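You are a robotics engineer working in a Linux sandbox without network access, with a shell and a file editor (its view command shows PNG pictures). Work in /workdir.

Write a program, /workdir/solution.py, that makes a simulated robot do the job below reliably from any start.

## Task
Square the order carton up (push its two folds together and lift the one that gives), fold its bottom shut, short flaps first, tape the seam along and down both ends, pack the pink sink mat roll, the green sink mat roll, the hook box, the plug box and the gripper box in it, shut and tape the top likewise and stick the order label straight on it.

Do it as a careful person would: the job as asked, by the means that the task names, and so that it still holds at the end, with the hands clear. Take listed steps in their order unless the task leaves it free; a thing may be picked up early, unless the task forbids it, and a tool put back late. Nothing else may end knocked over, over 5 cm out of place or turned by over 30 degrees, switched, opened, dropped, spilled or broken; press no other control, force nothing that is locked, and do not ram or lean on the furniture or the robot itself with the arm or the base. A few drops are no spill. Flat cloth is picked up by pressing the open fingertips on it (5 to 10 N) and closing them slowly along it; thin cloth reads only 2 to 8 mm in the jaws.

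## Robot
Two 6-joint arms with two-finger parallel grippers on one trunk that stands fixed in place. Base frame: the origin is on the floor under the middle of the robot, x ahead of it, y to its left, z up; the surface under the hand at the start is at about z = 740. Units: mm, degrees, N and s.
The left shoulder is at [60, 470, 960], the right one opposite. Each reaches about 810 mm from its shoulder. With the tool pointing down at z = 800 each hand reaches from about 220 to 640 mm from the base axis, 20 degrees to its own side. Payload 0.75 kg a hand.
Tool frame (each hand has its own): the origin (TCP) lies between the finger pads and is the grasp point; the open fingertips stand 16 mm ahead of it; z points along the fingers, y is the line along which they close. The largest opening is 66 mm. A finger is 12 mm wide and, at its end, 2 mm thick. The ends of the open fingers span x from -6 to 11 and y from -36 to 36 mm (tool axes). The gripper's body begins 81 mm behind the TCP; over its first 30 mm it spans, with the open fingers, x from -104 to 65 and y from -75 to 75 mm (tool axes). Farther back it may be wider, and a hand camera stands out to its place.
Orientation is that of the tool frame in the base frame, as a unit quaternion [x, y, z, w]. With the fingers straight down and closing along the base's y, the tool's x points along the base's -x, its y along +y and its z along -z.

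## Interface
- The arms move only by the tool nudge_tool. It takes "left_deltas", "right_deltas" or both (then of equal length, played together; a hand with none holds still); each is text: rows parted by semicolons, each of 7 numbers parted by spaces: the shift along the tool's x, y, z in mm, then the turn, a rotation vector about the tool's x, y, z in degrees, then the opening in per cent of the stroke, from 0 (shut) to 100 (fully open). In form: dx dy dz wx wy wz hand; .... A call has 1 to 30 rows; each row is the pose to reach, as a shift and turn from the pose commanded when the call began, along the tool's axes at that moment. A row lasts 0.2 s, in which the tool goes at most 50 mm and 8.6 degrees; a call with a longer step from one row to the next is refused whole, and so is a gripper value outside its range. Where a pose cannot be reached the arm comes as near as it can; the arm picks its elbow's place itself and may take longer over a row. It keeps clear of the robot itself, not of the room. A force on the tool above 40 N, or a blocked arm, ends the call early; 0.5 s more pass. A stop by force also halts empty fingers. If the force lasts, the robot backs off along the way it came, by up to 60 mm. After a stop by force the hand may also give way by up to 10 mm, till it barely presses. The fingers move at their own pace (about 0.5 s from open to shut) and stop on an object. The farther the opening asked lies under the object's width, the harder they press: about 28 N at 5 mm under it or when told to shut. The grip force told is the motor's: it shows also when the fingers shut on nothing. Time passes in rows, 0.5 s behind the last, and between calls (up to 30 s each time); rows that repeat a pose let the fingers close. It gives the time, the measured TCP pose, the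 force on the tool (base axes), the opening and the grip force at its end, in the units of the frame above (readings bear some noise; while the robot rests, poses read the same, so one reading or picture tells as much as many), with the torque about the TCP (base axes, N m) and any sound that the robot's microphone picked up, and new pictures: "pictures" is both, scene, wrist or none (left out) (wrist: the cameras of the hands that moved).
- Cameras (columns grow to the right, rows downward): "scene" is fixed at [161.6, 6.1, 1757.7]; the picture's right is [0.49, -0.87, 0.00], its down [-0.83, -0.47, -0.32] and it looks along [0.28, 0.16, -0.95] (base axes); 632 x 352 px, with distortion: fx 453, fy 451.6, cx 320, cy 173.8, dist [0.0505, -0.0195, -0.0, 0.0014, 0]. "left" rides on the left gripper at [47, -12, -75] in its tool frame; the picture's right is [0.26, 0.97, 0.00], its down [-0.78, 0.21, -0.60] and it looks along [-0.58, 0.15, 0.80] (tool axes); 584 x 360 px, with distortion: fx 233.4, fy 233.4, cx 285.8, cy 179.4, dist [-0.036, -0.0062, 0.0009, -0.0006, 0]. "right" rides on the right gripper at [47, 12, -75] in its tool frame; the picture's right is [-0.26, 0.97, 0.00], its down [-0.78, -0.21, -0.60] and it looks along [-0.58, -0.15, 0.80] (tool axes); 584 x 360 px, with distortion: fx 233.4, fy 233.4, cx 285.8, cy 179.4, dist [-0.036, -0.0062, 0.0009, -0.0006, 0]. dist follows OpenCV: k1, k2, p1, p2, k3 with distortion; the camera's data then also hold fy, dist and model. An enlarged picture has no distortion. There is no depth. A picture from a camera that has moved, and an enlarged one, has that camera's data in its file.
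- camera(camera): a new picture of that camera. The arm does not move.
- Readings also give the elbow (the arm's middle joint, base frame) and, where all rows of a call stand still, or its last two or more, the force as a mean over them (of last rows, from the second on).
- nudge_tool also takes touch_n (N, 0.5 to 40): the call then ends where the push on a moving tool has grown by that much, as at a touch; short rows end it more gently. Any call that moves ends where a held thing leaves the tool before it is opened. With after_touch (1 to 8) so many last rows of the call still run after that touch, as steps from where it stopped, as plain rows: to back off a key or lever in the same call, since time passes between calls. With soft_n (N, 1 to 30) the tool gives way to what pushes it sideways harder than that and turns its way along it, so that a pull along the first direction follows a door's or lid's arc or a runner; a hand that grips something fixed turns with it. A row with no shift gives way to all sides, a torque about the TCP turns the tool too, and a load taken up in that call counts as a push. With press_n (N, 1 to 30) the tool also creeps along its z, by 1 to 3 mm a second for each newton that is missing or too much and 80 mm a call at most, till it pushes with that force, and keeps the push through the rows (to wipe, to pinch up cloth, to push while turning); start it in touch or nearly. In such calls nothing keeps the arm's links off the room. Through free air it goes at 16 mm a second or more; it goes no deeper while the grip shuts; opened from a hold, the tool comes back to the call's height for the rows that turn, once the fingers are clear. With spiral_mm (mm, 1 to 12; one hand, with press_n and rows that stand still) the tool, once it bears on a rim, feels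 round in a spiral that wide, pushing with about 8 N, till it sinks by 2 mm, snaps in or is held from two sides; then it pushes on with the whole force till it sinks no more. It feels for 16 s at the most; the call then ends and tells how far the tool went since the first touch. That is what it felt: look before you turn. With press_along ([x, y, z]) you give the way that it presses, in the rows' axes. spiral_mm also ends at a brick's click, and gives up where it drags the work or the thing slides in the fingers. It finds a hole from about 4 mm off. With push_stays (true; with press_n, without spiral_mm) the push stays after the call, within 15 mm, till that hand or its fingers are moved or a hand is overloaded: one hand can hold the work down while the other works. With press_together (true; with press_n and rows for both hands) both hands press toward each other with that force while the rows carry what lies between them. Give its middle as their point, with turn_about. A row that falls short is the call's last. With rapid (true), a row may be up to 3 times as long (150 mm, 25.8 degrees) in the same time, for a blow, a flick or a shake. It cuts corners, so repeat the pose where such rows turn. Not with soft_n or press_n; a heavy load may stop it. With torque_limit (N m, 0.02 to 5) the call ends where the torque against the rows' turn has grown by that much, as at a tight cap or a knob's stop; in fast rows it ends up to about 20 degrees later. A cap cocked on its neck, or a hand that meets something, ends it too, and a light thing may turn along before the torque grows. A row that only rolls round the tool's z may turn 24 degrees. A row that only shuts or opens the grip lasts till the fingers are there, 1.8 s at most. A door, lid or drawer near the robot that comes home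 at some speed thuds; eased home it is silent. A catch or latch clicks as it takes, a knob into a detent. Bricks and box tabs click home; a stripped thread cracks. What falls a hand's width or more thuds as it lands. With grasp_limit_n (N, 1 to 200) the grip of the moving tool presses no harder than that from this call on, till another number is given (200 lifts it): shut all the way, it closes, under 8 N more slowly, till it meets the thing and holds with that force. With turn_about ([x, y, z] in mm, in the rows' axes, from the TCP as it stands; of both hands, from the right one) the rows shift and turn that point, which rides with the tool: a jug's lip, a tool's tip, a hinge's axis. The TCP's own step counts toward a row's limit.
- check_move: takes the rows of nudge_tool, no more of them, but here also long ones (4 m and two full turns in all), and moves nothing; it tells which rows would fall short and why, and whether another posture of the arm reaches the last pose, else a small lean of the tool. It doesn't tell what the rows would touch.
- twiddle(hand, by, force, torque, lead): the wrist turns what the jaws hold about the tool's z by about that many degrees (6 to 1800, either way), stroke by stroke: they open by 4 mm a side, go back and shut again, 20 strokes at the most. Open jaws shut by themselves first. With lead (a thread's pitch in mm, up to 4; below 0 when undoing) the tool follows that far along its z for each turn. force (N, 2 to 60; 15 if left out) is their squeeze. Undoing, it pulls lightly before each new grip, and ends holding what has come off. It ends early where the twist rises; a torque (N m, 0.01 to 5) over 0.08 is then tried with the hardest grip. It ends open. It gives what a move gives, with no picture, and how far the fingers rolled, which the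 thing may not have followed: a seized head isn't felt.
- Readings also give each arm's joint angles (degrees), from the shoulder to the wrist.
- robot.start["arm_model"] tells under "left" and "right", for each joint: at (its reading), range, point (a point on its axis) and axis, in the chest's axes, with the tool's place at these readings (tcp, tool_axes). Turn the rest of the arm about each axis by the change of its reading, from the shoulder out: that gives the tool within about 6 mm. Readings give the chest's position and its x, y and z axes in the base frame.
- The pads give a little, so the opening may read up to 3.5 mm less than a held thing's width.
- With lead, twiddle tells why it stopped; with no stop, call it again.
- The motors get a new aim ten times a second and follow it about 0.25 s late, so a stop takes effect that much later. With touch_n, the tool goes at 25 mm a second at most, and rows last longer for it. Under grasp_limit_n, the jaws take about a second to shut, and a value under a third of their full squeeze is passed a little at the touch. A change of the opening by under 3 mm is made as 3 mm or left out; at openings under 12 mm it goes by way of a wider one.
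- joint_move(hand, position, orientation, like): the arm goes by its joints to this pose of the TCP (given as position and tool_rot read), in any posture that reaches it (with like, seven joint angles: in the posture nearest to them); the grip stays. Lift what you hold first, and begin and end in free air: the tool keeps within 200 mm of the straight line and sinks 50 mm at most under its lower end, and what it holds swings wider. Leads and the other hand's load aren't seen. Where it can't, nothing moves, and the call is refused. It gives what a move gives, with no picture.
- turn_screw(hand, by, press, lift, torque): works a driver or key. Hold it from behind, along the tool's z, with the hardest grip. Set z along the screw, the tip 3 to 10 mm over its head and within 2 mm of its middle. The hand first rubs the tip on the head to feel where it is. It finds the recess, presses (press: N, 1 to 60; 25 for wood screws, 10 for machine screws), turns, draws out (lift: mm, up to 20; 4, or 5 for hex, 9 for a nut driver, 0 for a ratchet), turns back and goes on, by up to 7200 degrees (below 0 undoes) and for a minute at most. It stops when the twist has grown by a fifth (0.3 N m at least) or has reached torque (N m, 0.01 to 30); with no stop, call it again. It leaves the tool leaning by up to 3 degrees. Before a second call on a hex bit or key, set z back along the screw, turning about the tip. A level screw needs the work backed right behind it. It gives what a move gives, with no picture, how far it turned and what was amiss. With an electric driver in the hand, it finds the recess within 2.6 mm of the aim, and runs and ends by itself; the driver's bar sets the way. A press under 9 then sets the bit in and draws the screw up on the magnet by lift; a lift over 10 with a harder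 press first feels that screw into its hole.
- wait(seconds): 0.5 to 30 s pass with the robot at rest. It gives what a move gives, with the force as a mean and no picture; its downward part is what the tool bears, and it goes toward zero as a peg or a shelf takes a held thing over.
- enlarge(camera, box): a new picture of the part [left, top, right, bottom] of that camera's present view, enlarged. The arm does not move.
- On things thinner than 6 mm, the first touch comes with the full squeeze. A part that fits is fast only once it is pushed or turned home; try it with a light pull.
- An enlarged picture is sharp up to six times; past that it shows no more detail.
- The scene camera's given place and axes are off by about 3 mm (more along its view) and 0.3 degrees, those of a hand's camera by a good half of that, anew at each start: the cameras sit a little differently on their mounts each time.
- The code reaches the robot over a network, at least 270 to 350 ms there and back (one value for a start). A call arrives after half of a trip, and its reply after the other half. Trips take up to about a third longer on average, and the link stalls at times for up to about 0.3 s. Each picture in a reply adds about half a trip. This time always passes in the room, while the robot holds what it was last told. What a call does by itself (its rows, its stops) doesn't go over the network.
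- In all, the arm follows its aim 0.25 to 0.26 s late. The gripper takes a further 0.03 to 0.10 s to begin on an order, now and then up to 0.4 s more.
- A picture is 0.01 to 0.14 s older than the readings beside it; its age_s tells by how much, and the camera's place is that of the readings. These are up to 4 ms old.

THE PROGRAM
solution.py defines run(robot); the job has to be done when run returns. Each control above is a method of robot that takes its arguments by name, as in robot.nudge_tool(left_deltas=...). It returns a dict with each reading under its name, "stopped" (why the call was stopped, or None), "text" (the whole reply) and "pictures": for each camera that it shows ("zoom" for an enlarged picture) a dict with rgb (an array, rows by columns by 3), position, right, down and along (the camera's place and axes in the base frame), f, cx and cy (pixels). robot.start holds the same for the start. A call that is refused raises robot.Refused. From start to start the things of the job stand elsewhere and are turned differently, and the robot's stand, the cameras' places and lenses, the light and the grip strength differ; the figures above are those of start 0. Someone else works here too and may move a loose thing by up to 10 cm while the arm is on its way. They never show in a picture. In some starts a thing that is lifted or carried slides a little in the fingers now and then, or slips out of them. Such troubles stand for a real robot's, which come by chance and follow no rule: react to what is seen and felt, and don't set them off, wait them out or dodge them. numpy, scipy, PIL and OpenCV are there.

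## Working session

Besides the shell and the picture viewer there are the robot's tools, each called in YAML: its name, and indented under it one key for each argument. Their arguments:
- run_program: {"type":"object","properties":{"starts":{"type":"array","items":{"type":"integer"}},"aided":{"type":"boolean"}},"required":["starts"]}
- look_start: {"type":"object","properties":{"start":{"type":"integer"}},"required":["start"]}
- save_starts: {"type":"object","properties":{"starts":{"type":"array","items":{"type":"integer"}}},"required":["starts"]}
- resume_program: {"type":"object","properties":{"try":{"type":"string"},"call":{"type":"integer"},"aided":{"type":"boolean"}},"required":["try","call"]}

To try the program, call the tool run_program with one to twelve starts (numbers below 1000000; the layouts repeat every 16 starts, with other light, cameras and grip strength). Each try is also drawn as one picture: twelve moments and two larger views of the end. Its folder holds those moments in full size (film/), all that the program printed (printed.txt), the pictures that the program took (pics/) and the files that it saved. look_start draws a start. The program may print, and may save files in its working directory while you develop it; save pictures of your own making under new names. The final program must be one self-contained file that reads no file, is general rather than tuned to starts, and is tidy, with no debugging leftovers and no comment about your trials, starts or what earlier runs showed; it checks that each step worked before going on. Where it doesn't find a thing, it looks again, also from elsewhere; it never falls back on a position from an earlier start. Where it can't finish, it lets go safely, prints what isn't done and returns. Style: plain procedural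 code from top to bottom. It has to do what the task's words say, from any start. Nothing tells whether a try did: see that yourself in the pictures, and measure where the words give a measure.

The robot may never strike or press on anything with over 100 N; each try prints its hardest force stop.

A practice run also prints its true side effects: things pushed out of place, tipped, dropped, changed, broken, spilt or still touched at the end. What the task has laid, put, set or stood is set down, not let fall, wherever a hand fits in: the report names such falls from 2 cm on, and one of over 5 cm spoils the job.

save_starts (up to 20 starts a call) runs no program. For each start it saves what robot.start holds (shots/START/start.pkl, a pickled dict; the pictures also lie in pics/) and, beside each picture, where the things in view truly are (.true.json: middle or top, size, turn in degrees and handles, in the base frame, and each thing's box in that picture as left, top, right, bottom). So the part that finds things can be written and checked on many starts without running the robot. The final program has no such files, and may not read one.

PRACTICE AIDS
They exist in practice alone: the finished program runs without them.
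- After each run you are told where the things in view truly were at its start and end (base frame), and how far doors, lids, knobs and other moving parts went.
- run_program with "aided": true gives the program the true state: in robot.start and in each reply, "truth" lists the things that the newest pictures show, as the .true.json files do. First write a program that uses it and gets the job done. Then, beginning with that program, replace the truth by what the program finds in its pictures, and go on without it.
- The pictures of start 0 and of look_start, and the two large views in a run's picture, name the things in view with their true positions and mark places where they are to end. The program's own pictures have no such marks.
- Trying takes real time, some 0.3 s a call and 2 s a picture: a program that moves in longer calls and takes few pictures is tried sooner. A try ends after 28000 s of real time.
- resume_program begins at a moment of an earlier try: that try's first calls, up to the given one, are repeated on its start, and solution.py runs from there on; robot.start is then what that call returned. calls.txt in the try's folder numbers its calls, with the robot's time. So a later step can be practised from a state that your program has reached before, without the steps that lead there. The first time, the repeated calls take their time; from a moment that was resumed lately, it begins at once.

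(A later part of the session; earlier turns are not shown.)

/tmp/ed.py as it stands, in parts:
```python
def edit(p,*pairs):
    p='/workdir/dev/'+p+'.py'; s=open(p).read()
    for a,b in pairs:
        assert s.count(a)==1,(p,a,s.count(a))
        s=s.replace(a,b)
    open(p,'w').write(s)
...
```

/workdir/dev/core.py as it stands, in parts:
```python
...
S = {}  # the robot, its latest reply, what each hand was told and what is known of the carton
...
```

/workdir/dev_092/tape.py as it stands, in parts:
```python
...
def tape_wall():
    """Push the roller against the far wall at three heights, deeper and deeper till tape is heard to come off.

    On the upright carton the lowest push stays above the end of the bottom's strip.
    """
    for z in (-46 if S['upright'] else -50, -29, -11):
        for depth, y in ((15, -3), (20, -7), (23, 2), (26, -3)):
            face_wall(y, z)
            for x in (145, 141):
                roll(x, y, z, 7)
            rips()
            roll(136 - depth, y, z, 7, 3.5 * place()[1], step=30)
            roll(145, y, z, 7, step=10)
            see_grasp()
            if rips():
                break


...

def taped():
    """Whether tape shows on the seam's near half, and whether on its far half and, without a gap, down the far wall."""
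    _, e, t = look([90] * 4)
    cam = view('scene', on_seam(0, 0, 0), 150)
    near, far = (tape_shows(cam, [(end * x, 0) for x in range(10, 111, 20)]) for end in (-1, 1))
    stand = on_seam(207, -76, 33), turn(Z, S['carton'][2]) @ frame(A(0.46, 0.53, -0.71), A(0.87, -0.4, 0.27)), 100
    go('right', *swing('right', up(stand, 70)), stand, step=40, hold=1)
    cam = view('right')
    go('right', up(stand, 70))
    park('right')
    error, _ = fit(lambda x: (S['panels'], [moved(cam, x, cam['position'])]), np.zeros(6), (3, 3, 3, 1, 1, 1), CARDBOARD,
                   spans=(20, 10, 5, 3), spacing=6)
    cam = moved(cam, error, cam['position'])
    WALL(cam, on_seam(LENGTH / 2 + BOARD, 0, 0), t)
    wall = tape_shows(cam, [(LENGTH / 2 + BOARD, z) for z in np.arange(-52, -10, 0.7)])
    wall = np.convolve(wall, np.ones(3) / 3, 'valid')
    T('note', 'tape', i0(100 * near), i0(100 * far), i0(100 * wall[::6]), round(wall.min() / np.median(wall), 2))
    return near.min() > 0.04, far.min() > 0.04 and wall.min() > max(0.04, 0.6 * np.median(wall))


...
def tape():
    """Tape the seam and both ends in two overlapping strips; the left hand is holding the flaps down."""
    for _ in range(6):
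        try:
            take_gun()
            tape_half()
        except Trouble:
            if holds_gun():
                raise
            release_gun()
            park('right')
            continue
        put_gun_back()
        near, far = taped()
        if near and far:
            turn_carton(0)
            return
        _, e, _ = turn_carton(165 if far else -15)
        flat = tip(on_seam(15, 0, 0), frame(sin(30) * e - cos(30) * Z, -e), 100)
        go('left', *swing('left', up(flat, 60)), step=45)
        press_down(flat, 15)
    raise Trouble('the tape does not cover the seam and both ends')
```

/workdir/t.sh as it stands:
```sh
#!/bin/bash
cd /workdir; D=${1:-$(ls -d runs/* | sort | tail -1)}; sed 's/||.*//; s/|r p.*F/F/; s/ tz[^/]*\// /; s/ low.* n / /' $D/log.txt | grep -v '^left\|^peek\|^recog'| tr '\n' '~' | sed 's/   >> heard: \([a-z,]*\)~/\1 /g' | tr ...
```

View /workdir/pics/m.png

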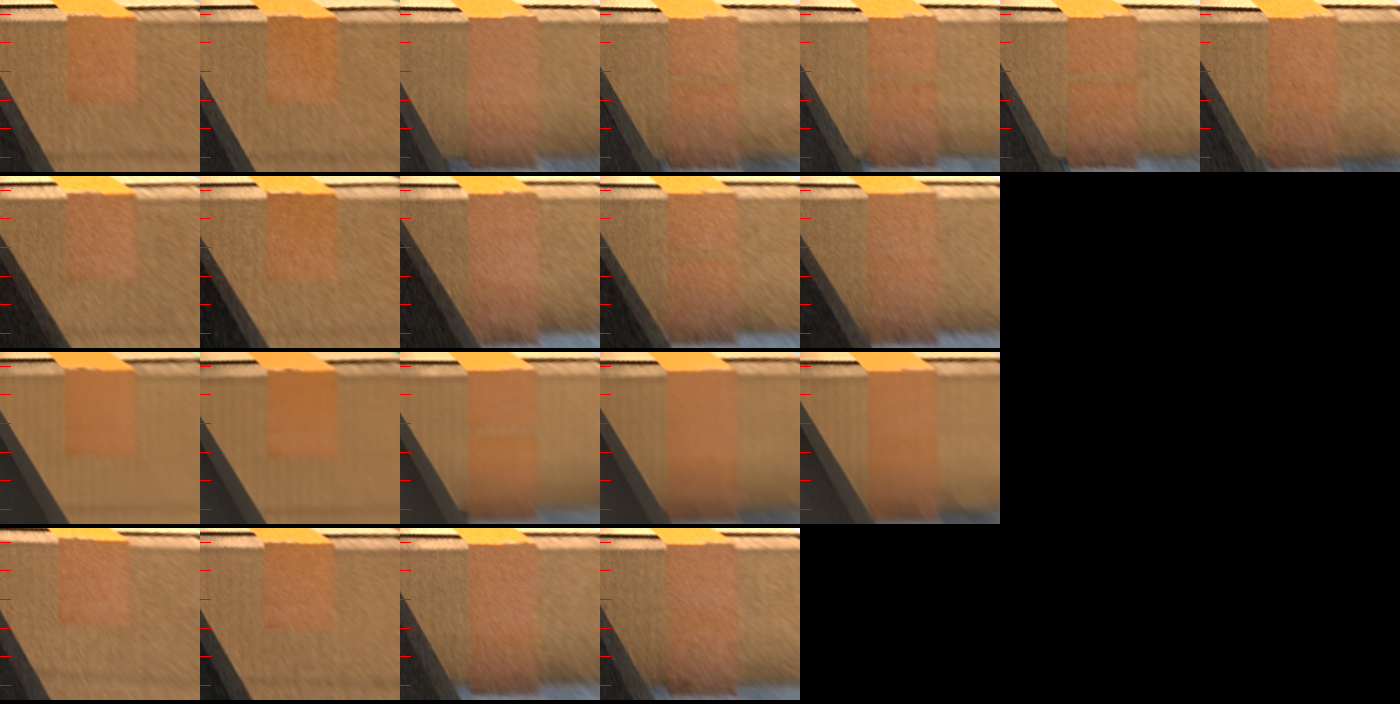

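```bash
cd /workdir && for s in 26 18 28 43; do echo == $s; ./t.sh runs/092_start$s | awk '/packed gripper/{p=1} p' | grep -E '(roll (1[0-3][0-9]) -(46|29|11) 4|note tape|snap)' | cut -c1-135 | head -40; done
```

```text
== 26
snap roll -45 130 0 [-1,-2,0] [3,2,11] 0.12 q4=107 true [-33,-21,135] [-0.5,1.4] t=1446 F[1,0,-8] w18 
note tape [11,0,0,0,0,0] [12,13,14,15,16,16] [12,11,11,12,10,12,11,11,12,11] 0.83
rip roll 121 -46 4 [-10,0,-5] [0,0,6] -0.76 q4=119 true [137,-2,-54] [5.0,0.2] t=1616 F[14,3,-8] w23 
snap,rip roll 121 -29 4 [-8,5,5] [0,-2,6] -0.79 q4=118 true [133,5,-27] [5.1,-0.4] t=1626 F[14,4,-7] w23 
rip roll 121 -11 4 [-4,1,2] [0,1,8] -0.75 q4=117 true [135,2,-12] [4.8,-0.4] t=1635 F[14,5,-7] w22 
snap roll -45 130 0 [-1,-4,-2] [5,3,9] 0.12 q4=128 true [-47,-19,129] [-0.5,0.2] t=1667 F[0,1,-8] w22 
note tape [12,11,7,7,9,9] [13,14,14,16,16,16] [12,6,6,10,11,11,11,12,10,12] 0.3
rip roll 121 -46 4 [-8,-1,-7] [0,1,9] -0.82 q4=119 true [136,-1,-57] [5.4,-0.4] t=1776 F[13,3,-6] w23 
snap,rip roll 121 -29 4 [-8,0,4] [0,0,5] -0.91 q4=119 true [136,4,-29] [5.5,-1.8] t=1786 F[13,3,-5] w23 
rip roll 121 -11 4 [-5,0,4] [0,0,6] -0.80 q4=117 true [136,1,-14] [5.3,-1.0] t=1796 F[13,4,-7] w23 
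snap roll -45 130 0 [-2,-1,-1] [5,1,9] 0.11 q4=126 true [-51,-18,129] [-0.4,0.3] t=1829 F[0,1,-8] w22 
note tape [12,10,8,8,8,8] [13,14,14,15,16,16] [11,7,5,12,13,12,11,11,11,12] 0.4
snap,rip roll 121 -29 3 [-5,2,1] [0,0,9] -0.74 q4=122 true [134,1,-32] [4.9,-0.5] t=1949 F[14,3,-6] w23 
snap roll -45 130 0 [0,-3,-3] [4,5,11] 0.10 q4=131 true [-51,-16,127] [-0.5,-0.6] t=1992 F[0,2,-9] w22 
note tape [12,10,7,7,9,8] [13,13,14,15,15,16] [12,10,4,13,13,12,13,12,10,12] 0.28
rip roll 121 -46 4 [-6,0,3] [0,0,8] -0.77 q4=117 true [134,1,-47] [5.1,-1.0] t=2103 F[13,3,-7] w23 
rip roll 121 -29 4 [-3,-2,3] [1,2,8] -0.86 q4=115 true [134,0,-29] [4.9,-1.1] t=2113 F[14,3,-7] w23 
rip roll 121 -11 4 [-3,-2,3] [1,4,7] -0.93 q4=112 true [135,0,-12] [4.8,-1.1] t=2122 F[14,2,-6] w21 
snap roll -45 130 0 [-3,-1,-2] [3,4,11] 0.09 q4=118 true [-48,-13,128] [-0.2,-1.1] t=2155 F[1,0,-8] w20 
note tape [12,10,8,8,9,9] [13,13,15,15,15,16] [12,11,11,12,13,13,12,12,12,12] 0.9
== 18
rip roll 121 -46 4 [-3,0,5] [0,1,6] -0.78 q4=110 true [134,1,-46] [6.1,-0.7] t=1381 F[14,3,-6] w22 
rip roll 121 -29 4 [-6,1,0] [0,0,9] -0.77 q4=110 true [131,2,-33] [5.8,-0.8] t=1390 F[13,3,-7] w23 
rip roll 121 -11 4 [-9,2,2] [0,0,8] -0.78 q4=108 true [133,1,-14] [6.0,-0.1] t=1400 F[14,4,-6] w22 
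snap roll -45 130 0 [-3,-3,1] [3,4,10] 0.10 q4=116 true [-49,-22,131] [0.5,0.7] t=1433 F[0,0,-8] w21 
note tape [12,10,0,1,0,0] [13,14,14,15,16,15] [12,12,11,12,12,12,12,12,11,11] 0.86
rip roll 121 -46 4 [3,-2,-2] [1,3,7] -1.06 q4=115 true [136,4,-53] [5.7,-2.2] t=1625 F[15,2,-8] w20 
snap,rip roll 121 -29 4 [1,-4,3] [2,6,5] -1.14 q4=112 true [134,1,-29] [5.4,-1.2] t=1635 F[15,2,-6] w20 
rip roll 121 -11 4 [2,-3,2] [1,5,7] -1.09 q4=109 true [133,2,-13] [5.4,-1.1] t=1645 F[14,2,-7] w21 
snap roll -45 130 0 [-3,-4,-2] [5,5,9] 0.15 q4=114 true [-51,-16,130] [0.9,-0.5] t=1678 F[1,1,-8] w20 
note tape [12,11,9,9,7,6] [13,14,14,16,15,16] [14,6,4,11,11,11,11,13,13,12] 0.23
rip,snap,rip roll 121 -46 4 [-7,3,3] [0,-1,9] -0.97 q4=116 true [136,2,-45] [5.8,0.6] t=1788 F[13,3,-7] w23 
rip roll 121 -29 4 [-5,-1,2] [1,4,9] -0.83 q4=115 true [136,2,-29] [6.2,-0.6] t=1798 F[13,2,-7] w23 
rip roll 121 -11 4 [-6,1,2] [1,3,8] -0.86 q4=113 true [136,1,-12] [6.0,0.5] t=1808 F[13,3,-7] w23 
snap roll -45 130 0 [-2,-3,-1] [4,5,10] 0.15 q4=122 true [-51,-21,130] [0.4,0.6] t=1841 F[0,1,-7] w21 
note tape [12,11,10,9,7,6] [14,14,15,15,15,16] [13,12,11,10,10,13,11,11,12,12] 0.84
== 28
snap,rip roll 121 -29 3 [-5,0,3] [0,1,9] -0.70 q4=108 true [132,2,-26] [4.7,-0.4] t=1365 F[14,4,-6] w23 
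snap roll -45 130 0 [-2,-2,-1] [7,2,10] 0.10 q4=110 true [-52,-19,129] [-0.9,1.0] t=1407 F[0,1,-8] w22 
note tape [14,14,1,0,0,0] [15,15,15,15,17,16] [13,7,6,13,12,12,13,13,13,13] 0.36
rip roll 121 -46 4 [-4,1,2] [0,-1,8] -0.75 q4=113 true [133,3,-46] [4.9,-0.4] t=1537 F[13,4,-7] w23 
rip roll 121 -29 4 [-6,2,0] [0,-1,8] -0.74 q4=111 true [133,-1,-28] [5.0,0.3] t=1547 F[13,3,-7] w23 
rip roll 121 -11 4 [-7,1,3] [0,1,7] -0.73 q4=108 true [132,0,-10] [5.0,0.3] t=1556 F[13,3,-7] w23 
snap roll -45 130 0 [-2,-2,-2] [3,3,9] 0.12 q4=113 true [-52,-17,128] [-0.5,0.7] t=1588 F[0,0,-7] w22 
note tape [15,14,0,0,0,0] [15,15,15,17,17,16] [13,13,14,14,13,13,13,13,13,14] 0.94
rip roll 121 -46 4 [-5,2,4] [0,-1,9] -0.74 q4=112 true [133,2,-44] [5.0,0.6] t=1778 F[14,3,-8] w23 
rip roll 121 -29 4 [-8,0,4] [0,2,6] -0.80 q4=111 true [134,-1,-26] [5.1,0.4] t=1787 F[13,3,-6] w23 
rip roll 121 -11 4 [-7,0,2] [0,1,8] -0.78 q4=109 true [133,-1,-11] [4.8,1.0] t=1797 F[14,3,-6] w23 
snap roll -45 130 0 [-2,-4,-3] [5,4,9] 0.12 q4=114 true [-52,-18,126] [-0.4,1.0] t=1830 F[1,1,-8] w22 
note tape [14,14,13,13,11,10] [15,16,16,15,16,16] [13,12,13,13,13,12,12,13,13,13] 0.88
== 43
rip,snap,rip roll 121 -46 4 [-13,4,-1] [0,-4,7] -0.72 q4=103 true [134,4,-51] [4.7,-0.4] t=1453 F[4,0,-7] w23 
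roll 121 -29 4 [-9,3,-7] [0,-2,10] -0.70 q4=98 true [134,2,-41] [6.5,-0.4] t=1462 F[12,4,-8] w23 
rip roll 116 -29 4 [-4,-1,-4] [0,0,9] -0.79 q4=97 true [133,-4,-35] [6.2,-1.1] t=1471 F[14,5,-6] w21 
rip roll 121 -11 4 [-6,-1,-1] [0,0,12] -0.77 q4=93 true [131,1,-15] [5.9,-1.3] t=1480 F[14,6,-6] w20 
snap roll -45 130 0 [1,-4,1] [7,4,10] 0.12 q4=95 true [-41,-23,129] [0.5,0.2] t=1512 F[1,1,-8] w20 
note tape [8,11,1,-1,0,0] [8,9,10,12,14,16] [13,12,12,11,12,11,13,12,11,13] 0.91
rip roll 121 -46 4 [-7,1,2] [0,0,9] -0.71 q4=107 true [136,5,-46] [6.0,-0.6] t=1676 F[12,3,-7] w23 
rip roll 121 -29 4 [-9,1,2] [0,-2,9] -0.68 q4=106 true [135,0,-31] [5.4,0.4] t=1684 F[12,4,-5] w23 
rip roll 121 -11 4 [-11,4,2] [0,-1,9] -0.73 q4=102 true [135,2,-11] [5.4,1.0] t=1693 F[11,3,-6] w23 
snap roll -45 130 0 [2,-3,0] [4,3,8] 0.13 q4=101 true [-44,-20,131] [-0.4,1.0] t=1725 F[1,1,-6] w22 
note tape [8,9,12,15,15,17] [8,10,12,12,14,14] [13,13,10,9,13,12,10,12,11,12] 0.77
```

```bash
cd /workdir && python3 - <<'E'
import sys; sys.path.insert(0,'/tmp')
from ed import *
edit('tape',("for z in (-46 if S['upright'] else -50, -29, -11):","for z in (-44 if S['upright'] else -50, -28, -11):"),
('''def taped():
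    """Whether tape shows on the seam's near half, and whether on its far half and, without a gap, down the far wall."""''',
'''def taped(depth):
    """Whether tape shows on the seam's near half, and whether on its far half and, without a gap, this far down the far wall."""'''),
("np.arange(-52, -10, 0.7)","np.arange(-depth, -10, 0.7)"),
("""    for _ in range(6):
        try:""","""    for depth in (52, 52, 52, 52, 34, 34, 34, 34):
        try:"""),("near, far = taped()","near, far = taped(depth)"))
E
cat dev/see.py dev/calib.py
```

```text
# ---------------------------------------------------------------- seeing

def project(cam, points):
    d = A(points) - cam['position']
    depth = np.maximum(d @ cam['along'], 1)
    x, y = d @ cam['right'] / depth, d @ cam['down'] / depth
    k1, k2, p1, p2, k3 = cam.get('dist', [0] * 5)
    r2 = np.minimum(x * x + y * y, 4)
    s = 1 + r2 * (k1 + r2 * (k2 + r2 * k3))
    x, y = x * s + 2 * p1 * x * y + p2 * (r2 + 2 * x * x), y * s + p1 * (r2 + 2 * y * y) + 2 * p2 * x * y
    return np.stack([cam['cx'] + cam['f'] * x, cam['cy'] + cam.get('fy', cam['f']) * y], -1)


def rays(cam, pixels):
    K = A([[cam['f'], 0, cam['cx']], [0, cam.get('fy', cam['f']), cam['cy']], [0, 0, 1]])
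    xy = cv2.undistortPoints(A(pixels).reshape(-1, 1, 2), K, A(cam.get('dist', [0] * 5))).reshape(-1, 2)
    return xy[:, :1] * cam['right'] + xy[:, 1:] * cam['down'] + cam['along']


def at_height(cam, pixels, z):
    d = rays(cam, pixels)
    return cam['position'] + d * ((z - cam['position'][2]) / d[:, 2])[:, None]


def moved(cam, d, about):
    R = spin(d[3:])
    return {**cam, 'position': about + d[:3] + R @ (cam['position'] - about),
            **{k: R @ cam[k] for k in ('right', 'down', 'along')}}


def righted(cam, errors):
    """A picture with its camera's true place, given the errors of its mount and of its arm's joints."""
    if cam['name'] == 'scene':
        return moved(cam, errors['scene'], cam['position'])
    (p, R), e = cam['tool'], errors[cam['name']]
    return moved(moved(cam, np.r_[R @ e[6:9], R @ e[9:]], cam['position']), cam['sway'] @ e[:6], p)


def solid(centre, axes, *size):
    return A(centre), axes, A(size) / 2


def arm_solids(hand, p, R, opening):
    """An arm as blocks, a little too large: they hide what lies behind them."""
    _, axes, joints = arm(hand, p, R)
    out = [solid(p + R @ A(1, side * (opening + thick - 4) / 2, z), R, wide, thick, length)
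           for z, length, wide, thick in ((7, 22, 34, 14), (-15, 22, 48, 25), (-50, 48, 64, 36)) for side in (-1, 1)]
    out += [solid(p + R @ A(0, 0, -90), R, 64, 168, 40), solid(p + R @ A(-20, 0, -112), R, 190, 64, 72),
            solid(p + R @ A(0, 0, -170), R, 96, 96, 140)]
    upper, fore = (frame(b - a, axes[1]) for a, b in (joints[1:3], joints[2:4]))
    return out + [solid(joints[1], upper, 120, 100, 130), solid((joints[1] + joints[2]) / 2, upper, 56, 70, UPPER_ARM),
                  solid(joints[2] + 40 * fore[:, 2], fore, 110, 90, 200), solid(joints[3] - 80 * fore[:, 2], fore, 62, 62, 220)]


def robot_solids():
    return [block for h in HANDS for block in arm_solids(h, *pose(h), width(h))]


def picture(name, point=None, radius=None):
    """A picture from a camera; the scene camera's may be enlarged to show that far round a point."""
    if point is None:
        cam = S['robot'].camera(camera=name)['pictures'][name]
    else:
        lens = S['lens']
        rows, columns = lens['rgb'].shape[:2]
        half = np.minimum(lens['f'] * radius / norm(point - lens['position']), rows / 2) * A(columns / rows, 1)
        middle = np.clip(project(lens, point), half, A(columns, rows) - half)
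        box = np.r_[middle - half, middle + half].round().astype(int).tolist()
        cam = S['robot'].enlarge(camera=name, box=box)['pictures']['zoom']
    cam = {**cam, 'name': name, 'hiding': robot_solids(), **{k: A(cam[k]) for k in ('position', 'right', 'down', 'along')}}
    if name in HANDS:
        cam.update(tool=reading(name), sway=sway(name, *reading(name)))
    return cam


def balanced(cam):
    return {**cam, 'rgb': (cam['rgb'] * S['gains'][cam['name']]).astype(np.float32)}


def view(name, *where):
    """A picture with its camera's true place, in even colours."""
    return balanced(righted(picture(name, *where), S['errors']))


def first_hit(cam, pixels, solids):
    """For each pixel, the number of the solid that shows there, or -1."""
    d = rays(cam, pixels)
    nearest, which = np.full(len(d), np.inf), np.full(len(d), -1)
    for k, (centre, axes, half) in enumerate(solids):
        origin, way = (cam['position'] - centre) @ axes, d @ axes + 1e-12
        a, b = (-half - origin) / way, (half - origin) / way
        enters = np.minimum(a, b).max(1)
        hit = (enters < np.maximum(a, b).min(1)) & (enters > 0) & (enters < nearest)
        nearest[hit], which[hit] = enters[hit], k
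    return which


def in_picture(cam, pixels):
    return ((pixels > 4) & (pixels < A(cam['rgb'].shape[1::-1]) - 5)).all(-1)


def edge_points(solids, spacing):
    """Points along the edges: their solid's number, place and direction in its axes."""
    out = []
    for k, (_, _, half) in enumerate(solids):
        for i in np.flatnonzero(half > 3):
            count = int(max(2, 2 * half[i] // spacing))
            out += [(k, *(half * np.roll([(2 * t + 1) / count - 1, a, b], i)), *np.eye(3)[i])
                    for t in range(count) for a in (-1, 1) for b in (-1, 1)]
    out = A(out)
    return out[:, 0].astype(int), out[:, 1:4], out[:, 4:]


def placed(solids, which, local):
    centres, axes = A([s[0] for s in solids]), A([s[1] for s in solids])
    return centres[which] + np.einsum('nij,nj->ni', axes[which], local)


def outline(cam, solids, points):
    """The edge points that lie on the outline in this picture, with their pixels and outward normals."""
    which, local, along = points
    pixels = project(cam, placed(solids, which, local))
    tangent = project(cam, placed(solids, which, local + along)) - pixels
    normal = tangent[:, ::-1] * A(1, -1) / (np.linalg.norm(tangent, axis=1, keepdims=True) + 1e-9)
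    a, b = (first_hit(cam, pixels + s * normal, solids + cam['hiding']) for s in (-0.3, 0.3))
    normal[a < 0] *= -1
    good = ((a < 0) != (b < 0)) & (np.maximum(a, b) < len(solids))
    good &= in_picture(cam, pixels)
    return np.flatnonzero(good), pixels[good], normal[good]


def sample(image, pixels):
    pixels = pixels.astype(np.float32)
    return cv2.remap(image, pixels[..., 0], pixels[..., 1], cv2.INTER_LINEAR, borderMode=cv2.BORDER_REPLICATE)


def find_edges(rgb, tinted, pixels, normal, span):
    """How far along each normal the thing's colour ends, and whether it clearly does.

    Within a short span a sharp change counts too, since the floor has the colour of cardboard.
    """
    steps = np.arange(-span - 4, span + 5)
    line = pixels[:, None] + steps[:, None] * normal[:, None]
    mask, colours = sample(tinted, line), sample(rgb, line)
    within, beyond = (mask[:, :-6] + mask[:, 1:-5]) / 2, (mask[:, 5:-1] + mask[:, 6:]) / 2
    change = np.linalg.norm(colours[:, 2:] - colours[:, :-2], axis=2)
    sharp = (span <= 5) & (within > 0.45) & (change[:, 2:-2] > 0.16 * np.linalg.norm(colours[:, 1:-5], axis=2))
    score = np.where((within - beyond > 0.45) | sharp, change[:, 2:-2], 0) * np.exp(-(steps[3:-3] / span) ** 2)
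    best, rows = score[:, 1:-1].argmax(1) + 3, np.arange(len(pixels))
    before, peak, after = (change[rows, best + k] for k in (-1, 0, 1))
    shift = np.clip(0.5 * (after - before) / np.maximum(2 * peak - before - after, 1e-6), -1, 1)
    return steps[best + 1] + shift, score[rows, best - 2] > 0


def fit(model, guess, spread, tint, spans=(30, 20, 10, 5, 3), spacing=12):
    """Fit model(x) = (solids, pictures) to the outlines in the pictures.

    Gives x and, for each picture, how many outline points were found in place and how many should show.
    """
    x, spread = A(guess), A(spread)
    solids, cams = model(x)
    points = edge_points(solids, spacing)
    images = [(cam['rgb'].astype(np.float32), tint(cam['rgb']).astype(np.float32)) for cam in cams]
    for span in spans:
        solids, cams = model(x)
        marks = []
        for cam, image in zip(cams, images):
            chosen, pixels, normal = outline(cam, solids, points)
            offset, clear = find_edges(*image, pixels, normal, span) if len(chosen) else (np.zeros(0), np.zeros(0, bool))
            marks.append((chosen[clear], (pixels + offset[:, None] * normal)[clear], normal[clear], len(chosen)))

        def gaps(x):
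            solids, cams = model(x)
            P = placed(solids, *points[:2])
            return [((project(cam, P[k]) - edge) * normal).sum(1) for cam, (k, edge, normal, _) in zip(cams, marks)]

        r = np.concatenate(gaps(x))
        J = np.column_stack([(np.concatenate(gaps(x + 0.01 * d)) - r) / 0.01 for d in np.diag(spread)])
        step = np.zeros(len(x))
        for scale in np.geomspace(span, span / 5, 8):
            weight = 1 / (1 + ((r + J @ step) / scale) ** 2) ** 2 / (span / 2) ** 2
            step = -np.linalg.solve(J.T * weight @ J + np.eye(len(x)), J.T * weight @ r + (x - guess) / spread)
        x = x + step * spread
    return x, A([((abs(g) < 2).sum(), m[3]) for g, m in zip(gaps(x), marks)])


def share(found):
    """The share of an outline that a fit has found; a short outline counts for less."""
    return found[:, 0].sum() / (found[:, 1].sum() + 20)


def tinted(hue, within, least, most=1.01, bright=0.1):
    """A test for pixels of about this hue whose saturation lies between two bounds."""
    def test(rgb):
        smooth = cv2.GaussianBlur(rgb.astype(np.float32) / 255, (0, 0), 0.6)
        h, s, v = cv2.split(cv2.cvtColor(smooth, cv2.COLOR_RGB2HSV))
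        return (abs(wrap(h - hue)) <= within) & (s >= least) & (s < most) & (v > bright)
    return test


def pale(rgb):
    """Pixels that are about white: less blue than the table, and less yellow than cardboard."""
    r, g, b = cv2.split(cv2.GaussianBlur(rgb.astype(np.float32), (0, 0), 0.6))
    return (b < 1.06 * r) & (b > 0.68 * r) & (abs(2 * g - r - b) < 0.16 * g) & (g > 90)


CARDBOARD = tinted(30, 13, 0.27, 0.75)


def blobs(cam, tint, z):
    """Patches of a colour, cut at several levels of brightness, as rectangles at height z: (centre, sides, yaw)."""
    out, chosen = [], tint(cam['rgb'])
    for level in (0, 90, 130, 175, 235, 310):
        mask = (chosen & (cam['rgb'].max(2) > level)).astype(np.uint8)
        mask = cv2.morphologyEx(cv2.medianBlur(mask, 3), cv2.MORPH_OPEN, np.ones((3, 3)))
        for rim in cv2.findContours(mask, cv2.RETR_EXTERNAL, cv2.CHAIN_APPROX_SIMPLE)[0]:
            centre, (a, b), yaw = cv2.minAreaRect(at_height(cam, rim, z)[:, :2].astype(np.float32))
            out.append((A(centre), A(max(a, b), min(a, b)), wrap(yaw + 90 * (a < b), 180)))
    return out


# ---------------------------------------------------------------- calibration

DOWN = frame(-Z, -X)
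WORK = A(430, 20, 780)

# Postures of the left arm from which its camera sees the flat carton; the right arm mirrors them.
VIEWS = A([[10, 22, 112, -100, 58, -103], [-35, 47, 53, -38, 60, -100], [-78, 36, 66, 30, 68, -57],
           [-42, 19, 96, 0, 65, 8], [-65, 3, 122, 70, 44, 74], [-9, 48, 50, -23, 101, 121]])


def parking(hand):
    """The pose at rest in which the arm hides the least of the table from the scene camera."""
    def rest(waist, out, high):
        M = turn(Z, waist)
        return S['shoulder'][hand] + M @ A(out, -25, high), M @ DOWN, 100

    def hidden(place):
        covered = first_hit(lens, pixels, arm_solids(hand, *place[:2], 66)) >= 0
        return covered @ weights + norm(place[0] - folded[0][0]) / 12000

    lens = {**S['lens'], **{k: A(S['lens'][k]) for k in ('position', 'right', 'down', 'along')}}
    points = np.mgrid[270:660:20, -450:451:20, 760:901:140].reshape(3, -1).T
    weights = np.where(abs(points[:, 1]) < 200, 3, points[:, 2] < 800)
    pixels, weights = project(lens, points), weights / weights.sum()
    folded = [rest(waist, 190, 160) for waist in (0, -30, -60, -90)]
    stretched = [rest(waist, 480, 40) for waist in (-60, -90, -120) if hand == 'right']
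    return min(folded + stretched, key=hidden)


def park(*hands):
    move(step=45, deg=8, **{h: [up(at(h), max(0, 1000 - at(h)[0][2]))] for h in hands})
    move(step=45, deg=8, **{h: swing(h, parking(h)) for h in hands})


def survey():
    shots = [picture('scene', WORK, 230)]
    for h in HANDS:
        for q in VIEWS * A(SIDE[h], 1, 1, SIDE[h], 1, SIDE[h]):
            go(h, *swing(h, tool_at(h, q)), step=45, deg=8, hold=2)
            shots.append(picture(h))
        park(h)
    return shots + [picture('scene', WORK, 230)]


def colour_gains(cams):
    """Gains that give the table its true colour in a camera's pictures: it is the bluest large thing there."""
    x, y = np.mgrid[320:630:8, -560:561:8].reshape(2, -1)
    colours = []
    for cam in cams:
        pixels = project(cam, np.column_stack([x, y, np.full(len(x), TABLE)]))
        pixels = pixels[in_picture(cam, pixels) & (first_hit(cam, pixels, cam['hiding']) < 0)].astype(int)
        colours.append(cam['rgb'][pixels[:, 1], pixels[:, 0]] + 1.0)
    colours = np.vstack(colours)
    blue = np.log(colours[:, 2] / colours[:, 0])
    return A(120, 130, 138) / np.median(colours[abs(blue - np.percentile(blue, 80)) < 0.08], 0)


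def calibrate():
    """Find the errors of the joints' readings and of the cameras' mounts from views of the flat carton."""
    def errors(x):
        return {'scene': x[3:9], 'left': x[9:21], 'right': x[21:]}

    def model(x):
        return lying(*x[:3], FLAT), [righted(cam, errors(x)) for cam in shots]

    spread = np.r_[15, 15, 4, 4, 4, 6, [0.3] * 3, 2 * ([1] * 3 + [2.5] * 3 + [2] * 3 + [0.17] * 3)]
    park(*HANDS)
    for _ in range(3):
        shots = survey()
        S['gains'] = {name: colour_gains([cam for cam in shots if cam['name'] == name]) for name in S['errors']}
        shots = [balanced(cam) for cam in shots]
        patches = [patch for cam in shots for patch in blobs(cam, CARDBOARD, TABLE + 8)]
        for centre, _, yaw in sorted(patches, key=lambda patch: norm(patch[1] - A(LENGTH + WIDTH, 2 * (FLAP + LONG_HINGE))))[:5]:
            guess = np.r_[centre, wrap(yaw + 90, 180), np.zeros(30)]
            x, found = fit(model, guess, spread, CARDBOARD, spans=(45, 35, 25, 15, 8, 4, 3, 3))
            T('calib', f1(x), i0(100 * found[:, 0] / (found[:, 1] + 1e-9)))
            if (found[:, 0] >= 0.5 * found[:, 1] - 5).all():
                S['errors'], S['carton'] = errors(x), np.r_[x[:3], FLAT]
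                S['aim'], S['trim'] = {h: pose(h) for h in HANDS}, {h: np.zeros(6) for h in HANDS}
                return
    raise Trouble('the flat carton was not found')
```

```bash
cd /workdir && cat dev/open_up.py dev/close.py dev/label.py
```

```text
# ---------------------------------------------------------------- opening the carton

class Flap:
    """Tool poses at a flap. n points from its hinge into the carton; the wrist tilts along the hinge towards t."""

    def __init__(self, hinge, n, t, along, tilt, camera=1):
        self.hinge, self.n, self.t, self.tilt, self.camera = hinge + along * t, n, t, tilt, camera

    def way(self, angle):
        return sin(angle) * self.n + cos(angle) * Z

    def axes(self, angle, tilt=None):
        tilt, d = self.tilt if tilt is None else tilt, self.way(angle)
        return frame(-cos(tilt) * d - sin(tilt) * self.t, self.camera * (cos(tilt) * self.t - sin(tilt) * d))

    def pinch(self, angle, opening=0, r=62, lean=None):
        return self.hinge + r * self.way(angle), self.axes(angle if lean is None else lean), opening

    def push(self, angle, lean, opening, r, tilt=None, off=2):
        """The outer fingertip on the flap's outside."""
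        point = self.hinge + r * self.way(angle) + off * self.way(angle - 90)
        return tip(point + 0.33 * opening * self.way(lean + 90), self.axes(lean, tilt), opening)


def lay_out():
    """Slide the flat carton to where both folds are free for the fingers."""
    cam, sides = view('scene'), {1: [300], -1: [-240]}
    for name in list(THINGS)[:5]:
        for place in candidates(name, cam)[:1]:
            solids = shape(name, *place)
            for x, y, _ in placed(solids, *edge_points(solids, 10)[:2]):
                if abs(x - 445) < 140:
                    sides[np.sign(place[1])].append(y)
    goal = A(445, (min(sides[1]) + max(sides[-1])) / 2, 0)
    T('lay out', f1(goal), i0([min(sides[1]), max(sides[-1])]))

    def fingers(place, z):
        return {h: [tip(A(*place[:2], z) + turn(Z, place[2]) @ (SIDE[h] * 125 * Y), turn(X, -10 * SIDE[h]) @ DOWN, 0)] for h in HANDS}

    for _ in range(3):
        place = measure(lying, S['carton'], (30, 30, 8, 0.1))[:3]
        if (abs(place - goal) < (15, 8, 3)).all():
            return
        move(step=45, **{h: swing(h, w[0]) for h, w in fingers(place, TABLE + 120).items()})
        move(**fingers(place, TABLE + 30))
        for h in HANDS:
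            bear(h, 5 * Z)
        move(step=8, give=0, **fingers(place, TABLE + 10))
        for way in (goal, goal):
            move(step=8, give=12, free=Z, **fingers(way, TABLE + 10))
            T('slide')
        for h in HANDS:
            bear(h)
        move(**{h: [(pose(h)[0] + 40 * Z, at(h)[1])] for h in HANDS}, give=0)
        S['carton'][:3] = goal
        park(*HANDS)


def corner(hand):
    """The edge of the fingertips on the camera's side."""
    p, R = pose(hand)
    return p + R @ A(9, 0, 16)


def at_fold(hand, y, z, lean):
    """The open fingers along a fold of the lying carton, their inner edge at y from its first middle."""
    M = turn(Z, S['carton'][2])
    R = M @ turn(X, -SIDE[hand] * lean) @ frame(-Z, -SIDE[hand] * Y)
    return tip(A(*S['carton'][:2], TABLE + z) + y * M[:, 1] - 9 * R[:, 0], R, 100)


def squeeze(angle, newtons, rise, give=0, shift=0):
    """Hold the two folds where they are when the walls meet at this angle; gives their distance."""
    fold = (LENGTH + WIDTH) / 2 - shift
    high = np.interp(angle, (50, 95), (0, 28))
    left = at_fold('left', fold + BOARD * sin(angle) - high / np.tan(np.radians(max(angle, 90))), 4 + high,
                   np.interp(angle, (45, 95), (12, 36)))
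    right = at_fold('right', fold - LENGTH - WIDTH * cos(angle) - 2 * sin(angle), rise + WIDTH * (sin(angle) - sin(FLAT)),
                    np.interp(angle, (40, 100, 125), (20, 5, 15)))
    way = unit(left[0] - right[0])
    bear('left', newtons * way + 2 * Z * (angle < 50))
    bear('right', -newtons * way)
    move(step=6, hold=1, give=give, left=[left], right=[right])
    return norm(corner('left') - corner('right'))


def start_fold(rise):
    """Push the flat carton's folds together and lift the right one; tells whether the walls part."""
    def both(out, z, lean):
        return {h: [at_fold(h, SIDE[h] * ((LENGTH + WIDTH) / 2 + out[k]), z, lean[k])] for k, h in enumerate(HANDS)}

    move(step=45, **{h: swing(h, w[0]) for h, w in both((-20, -20), 130, (-10, -10)).items()})
    move(**both((-20, -20), 24, (-15, -15)), fix=1)
    move(step=6, **both((24, 36), 24, (-15, -15)))
    move(step=10, **both((7, 7), 24, (12, 20)), fix=1)
    for h in HANDS:
        bear(h, 3 * Z)
    move(step=8, hold=1, give=0, **both((7, 7), 2, (12, 20)))
    floor = {h: corner(h)[2] - TABLE for h in HANDS}
    T('floor', f1(list(floor.values())), pic=True)
    if max(floor.values()) < 9:
        bear('right')
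        go('right', at_fold('right', -(LENGTH + WIDTH) / 2 - 3, floor['right'] + rise, 20), step=5, fix=2)
        for newtons in (5, 12):
            span = squeeze(FLAT, newtons, floor['right'] + rise)
            T('touch', round(span, 1), round(corner('right')[2] - TABLE - floor['right'], 1))
        for angle, newtons in ((9, 13), (10, 15), (22, 15)):
            closer = span - squeeze(angle, newtons, floor['right'] + rise)
            T('lift', angle, round(closer, 1))
            if closer > 20:
                break
        if 4 < closer < 20:
            return True
        squeeze(FLAT, 6, floor['right'] + rise + 3)
    for h in HANDS:
        bear(h)
    move(give=0, **{h: [(pose(h)[0] + A(0, 8 * SIDE[h], 4), at(h)[1]), (pose(h)[0] + 60 * Z, at(h)[1])] for h in HANDS})
    park(*HANDS)
    return False


def square_up():
    """Open the carton and bend it past square, so that it stays open."""
    for rise in (3.5, 5, 2, 4, 3):
        lay_out()
        if start_fold(rise):
            break
    else:
        raise Trouble('the carton did not open')
    ck('p')
    for angle in (32, 44, 56, 68, 80, 90, 100):
        shift = min(WIDTH * (1 - cos(angle)), S['carton'][1] + 93)
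        span = squeeze(angle, np.interp(angle, (30, 60), (13, 8)), 6, give=10, shift=shift)
        if span < 280:
            break
        T('open', angle, round(span), round(np.sqrt(LENGTH ** 2 + WIDTH ** 2 + 2 * LENGTH * WIDTH * cos(angle))), pic=angle in (56, 80, 100))
    fold = (LENGTH + WIDTH) / 2 - shift

    def on_wall(angle, off=0):
        return at_fold('right', fold - LENGTH - WIDTH * cos(angle) - 3 - off, WIDTH * sin(angle), np.interp(angle, (100, 125), (5, 15)))

    bear('left')
    bear('right', A(0, -3, 9))
    move(step=8, give=0, left=[at_fold('left', fold + 30, 32, 36), at_fold('left', fold + 85, 75, 36)], right=[on_wall(106), on_wall(112)])
    T('alone', pic=True)
    go('left', at_fold('left', fold + 175, 150, 36))
    for angle in (120, 128, 135):
        go('right', on_wall(angle), step=8, give=8)
        T('bend', angle, pic=angle == 135)
    bear('right')
    go('right', *[on_wall(angle, 3) for angle in range(128, 70, -8)], step=6, give=0)
    T('eased', pic=True)
    go('right', up(on_wall(80, 30), 70))
    park(*HANDS)
    x, y, yaw, _ = S['carton']
    shear = measure(lying, A(*(A(x, y, 0) + turn(Z, yaw) @ Y * (fold - LENGTH / 2))[:2], yaw, 90), (15, 30, 5, 20))[3]
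    require(abs(shear - 90) < 25, 'the carton does not stay open')


def holds_board(hand):
    return 0.8 < width(hand) < 9


def stand_up():
    """Take the open carton by a bottom flap, tip it bottom up and turn its seam towards the robot."""
    def held(centre, M, opening=0):
        hinge = -WIDTH / 2 * A(cos(shear), sin(shear), 0) + A(0, -BOARD / 2, LONG_HINGE)
        p, R, _ = Flap(hinge, Y, -X, 30, 35).pinch(0)
        return centre + M @ p, M @ R, opening

    def tipped(t, clear):
        M = turn(Z, yaw * (1 - t)) @ turn(Y, 90 * t - 90) @ turn(Z, 90)
        centre = A(x, y, 0) + (spot() - A(x, y, 0)) * min(1, 2 * t)
        return held(centre + (TABLE + clear + abs(M[2]) @ A(0, WIDTH / 2 * sin(shear) + BOARD, FLAP + LONG_HINGE)) * Z, M)

    def turned(t, clear):
        M = turn(Z, 90 - 90 * t) @ turn(X, clear / 4)
        return held(spot() + (TABLE + clear + FLAP + LONG_HINGE) * Z, M)

    for _ in range(4):
        x, y, yaw, shear = measure(lying, S['carton'], (25, 30, 6, 20))
        first = (*tipped(0, 0)[:2], 85)
        before = up(back(first, 75), 12)
        go('right', *swing('right', up(before, 140)), step=45)
        go('right', before, fix=1)
        go('right', first, step=12, fix=1)
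        grip('right', 0)
        T('flap', pic=True)
        if holds_board('right'):
            break
        grip('right', 85)
        go('right', before, up(before, 140), step=15, give=0)
        park('right')
    else:
        raise Trouble('the bottom flap was missed')
    go('right', *[tipped(t, 14) for t in np.linspace(0, 1, 7)], step=15, deg=5, give=0)
    T('tipped', pic=True)
    go('right', *[turned(t, 22) for t in np.linspace(0, 1, 7)], step=15, deg=4, give=0)
    T('turned', pic=True)
    go('right', turned(1, 1), step=6, hold=1, give=0)
    grip('right', 100)
    go('right', back(at('right'), 70), step=15, give=0)
    park('right')
    S['carton'] = A(*spot()[:2], 0, shear)
    look([0] * 4)


# ---------------------------------------------------------------- shutting an end

def together(flaps, way, **how):
    return move(**{h: way(f) for h, f in flaps.items()}, **how)


def fold(flaps, peak, rest, pinched=45):
    """Turn pinched flaps part of the way, push them on with one finger, and let them spring back."""
    def pushed(f, angle, off=2):
        return f.push(angle, np.interp(angle, (25, 60, 90), (25, 10, 0)), 100, 66, np.interp(angle, (25, 90), (1, 0.6)) * f.tilt, off)

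    together(flaps, lambda f: [f.pinch(a) for a in np.linspace(15, pinched, 4)], step=10, deg=5, give=0)
    T('p45')
    together(flaps, lambda f: [f.pinch(pinched, 100)], hold=2, give=0)
    for angles in np.array_split(np.r_[25:peak:10, peak], 4):
        together(flaps, lambda f: [pushed(f, a) for a in angles], step=10, deg=5, give=15)
        T('fold', angles[-1], pic=angles[-1] == peak)
    together(flaps, lambda f: [*[pushed(f, a, 10) for a in range(peak - 20, rest - 11, -10)], up(pushed(f, rest - 10, 10), 30)], step=15)


def withdraw(*hands):
    """Open the fingers, draw them back and park the hands."""
    move(hold=2, give=0, **{h: [at(h, 100)] for h in hands})
    move(step=15, give=0, **{h: [back(at(h), 70)] for h in hands})
    park(*hands)


def take_long_flaps(where):
    """Pinch both long flaps and set the carton square on a spot by them."""
    def long_flaps(C, e, t):
        return {h: Flap(C + SIDE[h] * (WIDTH + BOARD) / 2 * t + 4 * Z, SIDE[h] * np.cross(Z, e), -e, 0, 10) for h in HANDS}

    for _ in range(3):
        both, angle = long_flaps(*place()), -S['carton'][6:].mean()
        move(step=45, **{h: swing(h, up(f.pinch(angle, 100, lean=15), 110)) for h, f in both.items()})
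        together(both, lambda f: [up(f.pinch(angle, 100, lean=15), 60)], fix=1)
        together(both, lambda f: [f.pinch(angle, 100, lean=15)], step=15)
        together(both, lambda f: [f.pinch(max(12, angle))], hold=3, give=0)
        T('pinch', pic=True)
        if all(map(holds_board, HANDS)):
            break
        withdraw(*HANDS)
        look(S['carton'][4:])
    else:
        raise Trouble('the long flaps were missed')
    S['carton'] = A(*where, 90)
    both = long_flaps(*place())
    together(both, lambda f: [f.pinch(max(15, angle))], step=8, hold=1, give=6)
    T('square')
    return both


def flare(where):
    """Bend the long flaps outwards a little, so that a hand fits between them."""
    both = take_long_flaps(where)
    together(both, lambda f: [f.pinch(a) for a in (25, 35, 46, 35, 20)], step=10, deg=5, give=0)
    together(both, lambda f: [f.pinch(20, 50)], hold=2, give=0)
    together(both, lambda f: [back(f.pinch(20, 50), 70)], step=15, give=0)
    park(*HANDS)
    look((0, 0, -18, -18))


def spread():
    """Bend the long flaps out of the short flaps' way."""
    fold(take_long_flaps(spot()), 105, 50)
    park(*HANDS)
    look((0, 0, -50, -50))


def shut_short():
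    """Crease both short flaps inwards; the hand that is not folding steadies the carton."""
    for _ in range(3):
        C, e, t = place()
        n = np.cross(t, Z)
        near, far = Flap(C - 122 * e, n, t, 10, 22), Flap(C + 122 * e, -n, -t, 18, 38)
        start = {'left': near.pinch(0, 80), 'right': far.pinch(0, 80, lean=12)}
        flaps(0, 0, -50, -50)
        move(step=45, **{h: swing(h, up(back(start[h], 60), 40)) for h in HANDS})
        move(**{h: [back(start[h], 60)] for h in HANDS}, fix=1)
        move(step=15, **{h: [start[h]] for h in HANDS})
        move(left=[at('left', 0)], right=[far.pinch(12)], hold=3, give=0)
        T('pinch', pic=True)
        if all(map(holds_board, HANDS)):
            break
        withdraw(*HANDS)
        look((0, 0, -50, -50))
    else:
        raise Trouble('the short flaps were missed')
    flaps(None, 12, -50, -50)
    fold({'left': near}, 122, 70)
    flaps(70, None, -50, -50)
    R = frame(0.5 * n - 0.15 * t - 0.87 * Z, -n)
    go('left', tip(C - 160 * e + 70 * Z, R, 100), tip(C - 140 * e - 15 * Z, R, 100), step=20)
    go('left', tip(C - 124 * e - 15 * Z, R, 100), step=8, give=0)
    fold({'right': far}, 122, 70, 36 if S['upright'] else 45)
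    flaps(66, 66, -50, -50)


def hold_short():
    """Hold both short flaps down with the left hand's open fingers between their edges."""
    def between_flaps(x, z):
        return tip(C + x * e + 57 * t + z * Z, turn(e, -5) @ frame(-Z, -t), 100)

    def aside(x, y, z, lean):
        return tip(C + x * e + y * t + z * Z, frame(sin(lean) * t - cos(lean) * Z, -t), 0)

    C, e, t = look((66, 66, -50, -50))
    far = Flap(C + 122 * e, -e, -t, 18, 27)
    go('right', far.push(60, 0, 0, 45, off=22))
    go('right', *[far.push(a, 0, 0, 45) for a in (65, 80, 95, 105)], step=10, give=8)
    T('hold')
    flaps(66, 105, -50, -50)
    go('left', up(back(at('left'), 30), 70), between_flaps(-60, 70), between_flaps(-24, 45))
    go('left', between_flaps(-24, 10), between_flaps(-22, -18), step=10, give=5)
    T('near')
    go('left', between_flaps(0, -20), step=6, give=5)
    T('wedge', pic=True)
    flaps(105, 105, -50, -50)
    go('right', aside(85, -55, 20, 25), aside(75, -110, 85, 35), aside(45, -185, 85, 60), step=20)
    T('free')


def shut_long():
    """Fold the long flaps over the short ones, and leave the left hand pressing both down at the seam."""
    for _ in range(3):
        C, e, t = look((100, 100, -50, -50))
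        right = Flap(C - (WIDTH + BOARD) / 2 * t + 4 * Z, t, -e, 102, 54, -1)
        first = right.pinch(-50, 100, 60, lean=-32)
        above = (first[0] + 60 * right.way(-45), *first[1:])
        go('right', up(above, 20), above)
        go('right', first, step=12)
        go('right', right.pinch(-42, 0, 60, lean=-32), right.pinch(-32, 0, 60), step=7, hold=2, give=0)
        T('pinch', pic=True)
        if holds_board('right'):
            break
        go('right', at('right', 100), above, up(above, 60), step=12, give=0)
    else:
        raise Trouble('the right long flap was missed')
    flaps(105, 105, -50, None)
    for angles in ((-20, -10, 0), (12, 24, 36), (46, 55)):
        go('right', *[right.pinch(a, 0, 60) for a in angles], step=10, deg=5, give=10)
        T('right', angles[-1])
    flaps(90, 90, -50, 55)
    left = Flap(C + (WIDTH + BOARD) / 2 * t + 4 * Z, -t, -e, -20, 28)
    first = left.pinch(-50, 100, 64, lean=-40)
    go('left', up(at('left'), 45), shifted(at('left'), A(0, 30, 90, 0, 0, 0)), step=15)
    go('left', (first[0] + 60 * left.way(-45), *first[1:]))
    go('left', first, step=12)
    T('left -50', pic=True)
    flaps(90, 90, None, 55)
    for angles in ((-50, -40, -30, -20), (-10, 0, 10), (22, 34, 45)):
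        go('left', *[left.push(a, -30, 100, 62) for a in angles], step=10, deg=5, give=15)
        T('left', angles[-1])
    flaps(90, 90, 65, 65)
    move(left=[left.push(53, -20, 100, 60), left.push(61, -7, 100, 58)], right=[right.pinch(a, 0, 60) for a in (58, 59)],
         step=8, deg=5, give=20)
    T('65', pic=True)
    grip('right', 25)
    go('right', (at('right')[0] - 38 * e + 8 * Z, at('right')[1]), step=12, give=0)
    go('right', shifted(at('right'), A(0, -150, 70, 0, 0, 0)))
    flaps(90, 90, 90, 90)
    for _ in range(3):
        go('left', tip(C + 15 * e + 6 * Z, frame(sin(30) * e - cos(30) * Z, -e), 100), step=6, give=45)
        T('down')
    look([90] * 4)


# ---------------------------------------------------------------- the label

LABEL = THINGS['label'][1]
BITE = 11  # how far the fingertips reach over its edge


def at_label(edge, yaw, pitch, skew, *opening):
    """The left hand's pose for a label whose near edge is here and which points down by `pitch`."""
    axes = turn(Z, yaw) @ turn(Y, pitch)
    return tip(edge + BITE * axes[:, 0], axes @ turn(Z, skew) @ frame(X, Y), *opening)


def drooping(edge, yaw, pitch):
    """The label as it hangs from the fingers."""
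    out = []
    for droop in (0, 10, 16, 18):
        axes = turn(Z, yaw) @ turn(Y, pitch + droop)
        out.append(solid(edge + LABEL[0] / 8 * axes[:, 0], axes, LABEL[0] / 4 + 0.5, *LABEL[1:]))
        edge = edge + LABEL[0] / 4 * axes[:, 0]
    return out


def take_label():
    """Pinch the end that overhangs the feeder and draw the label off; gives how askew it is held."""
    def before(place, out, high, *opening):
        yaw = wrap(place[2], 180)
        edge = A(*place[:2], TABLE + height('label') + high) - (LABEL[0] / 2 + out) * turn(Z, yaw) @ X
        return at_label(edge, yaw, 20, max(0, 2 - yaw), *opening)

    place = hover('label', 'left', lambda place, rise: before(place, 35, rise - 25, 40))
    go('left', before(place, 30, 3, 40), fix=1)
    go('left', before(place, 0, 3, 40), step=8, fix=1)
    grip('left', 0)
    T('label', LB(), pic=True, hands='left')
    go('left', before(place, 10, 10), before(place, 30, 25), before(place, 100, 70), before(place, 160, 170), step=8, give=0)
    return max(0, 2 - wrap(place[2], 180))


def stick_label():
    """Lay the label on the left long flap, far end first, and press it down all over."""
    def held(ahead, high, pitch, *opening):
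        return at_label(edge + ahead * e + high * Z + off * A(1, 1, 0), yaw + off[2], pitch, skew, *opening)

    def finger(x, y, high):
        return tip(edge + x * e + y * t + high * Z, turn(e, 35) @ turn(Z, yaw) @ DOWN, 0)

    def hanging():
        """How far the label hangs off its place; None if it is not in the fingers."""
        cams, goal = [view('scene', edge + 50 * e + 50 * Z, 100)], np.r_[(edge + 10 * e)[:2], yaw]
        seen, ((found, shown),) = fit(lambda x: (drooping(A(*x[:2], edge[2] + 65), x[2], 10), cams), goal, (10, 10, 8), pale,
                                      spans=(35, 20, 10, 5, 3), spacing=6)
        T('note', 'hanging', f1(seen - goal), found, shown, LB())
        return seen - goal if found > 0.4 * shown else None

    C, e, t = look([90] * 4)
    edge, yaw, off = C + 6 * Z + 42 * t - LABEL[0] / 2 * e, S['carton'][2], np.zeros(3)
    for _ in range(3):
        skew = take_label()
        go('left', held(10, 120, 10), held(10, 65, 10), step=20, fix=1)
        error = hanging()
        if error is not None:
            break
        go('left', held(10, 120, 10, 100))
        park('left')
    for _ in range(4):
        require(error is not None, 'the label did not stay in the fingers')
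        if norm(error) < 2:
            break
        off -= error
        go('left', held(10, 65, 10), hold=1, fix=1)
        error = hanging()
    go('left', held(10, 45, 10), held(5, 30, 15), held(1, 16, 20), step=5, give=0)
    T('laid', LB(), pic=True, hands='left')
    go('right', *swing('right', finger(95, 0, 80)), fix=1)
    go('right', finger(95, 0, 15), fix=1)
    bear('right', 6 * Z, 16 * Z)
    go('right', finger(95, 0, 0), step=5, give=0)
    go('left', held(1, 16, 20, 15), hold=2, give=0)
    go('left', held(-25, 18, 20), step=4, give=0)
    T('let go', LB(), pic=True)
    go('left', held(-40, 90, 20), step=15, give=0)
    park('left')
    for x in (100, 71, 43, 14):
        for y in (-24, 0, 24):
            bear('right')
            go('right', up(at('right'), 14), finger(x, y, 14), step=15, give=0)
            bear('right', 6 * Z, 16 * Z)
            go('right', finger(x, y, 0), step=7, give=0)
        T('dab', x, LB(), hands='right')
    bear('right')
    go('right', up(at('right'), 40), step=10, give=0)
    park('right')
    C, e, t = look([90] * 4)
    cams, goal = [view('scene', C + 42 * t, 100)], np.r_[(C + 42 * t)[:2], S['carton'][2]]
    seen, ((found, shown),) = fit(lambda x: ([solid(A(*x[:2], edge[2]), turn(Z, x[2]), *LABEL)], cams), goal, (10, 10, 8), pale, spacing=6)
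    T('note', 'stuck', f1(seen - goal), found, shown, LB())
    require(found > 0.7 * shown and (abs(seen - goal) < (15, 8, 4)).all(), 'the label is not stuck straight on the carton')
```

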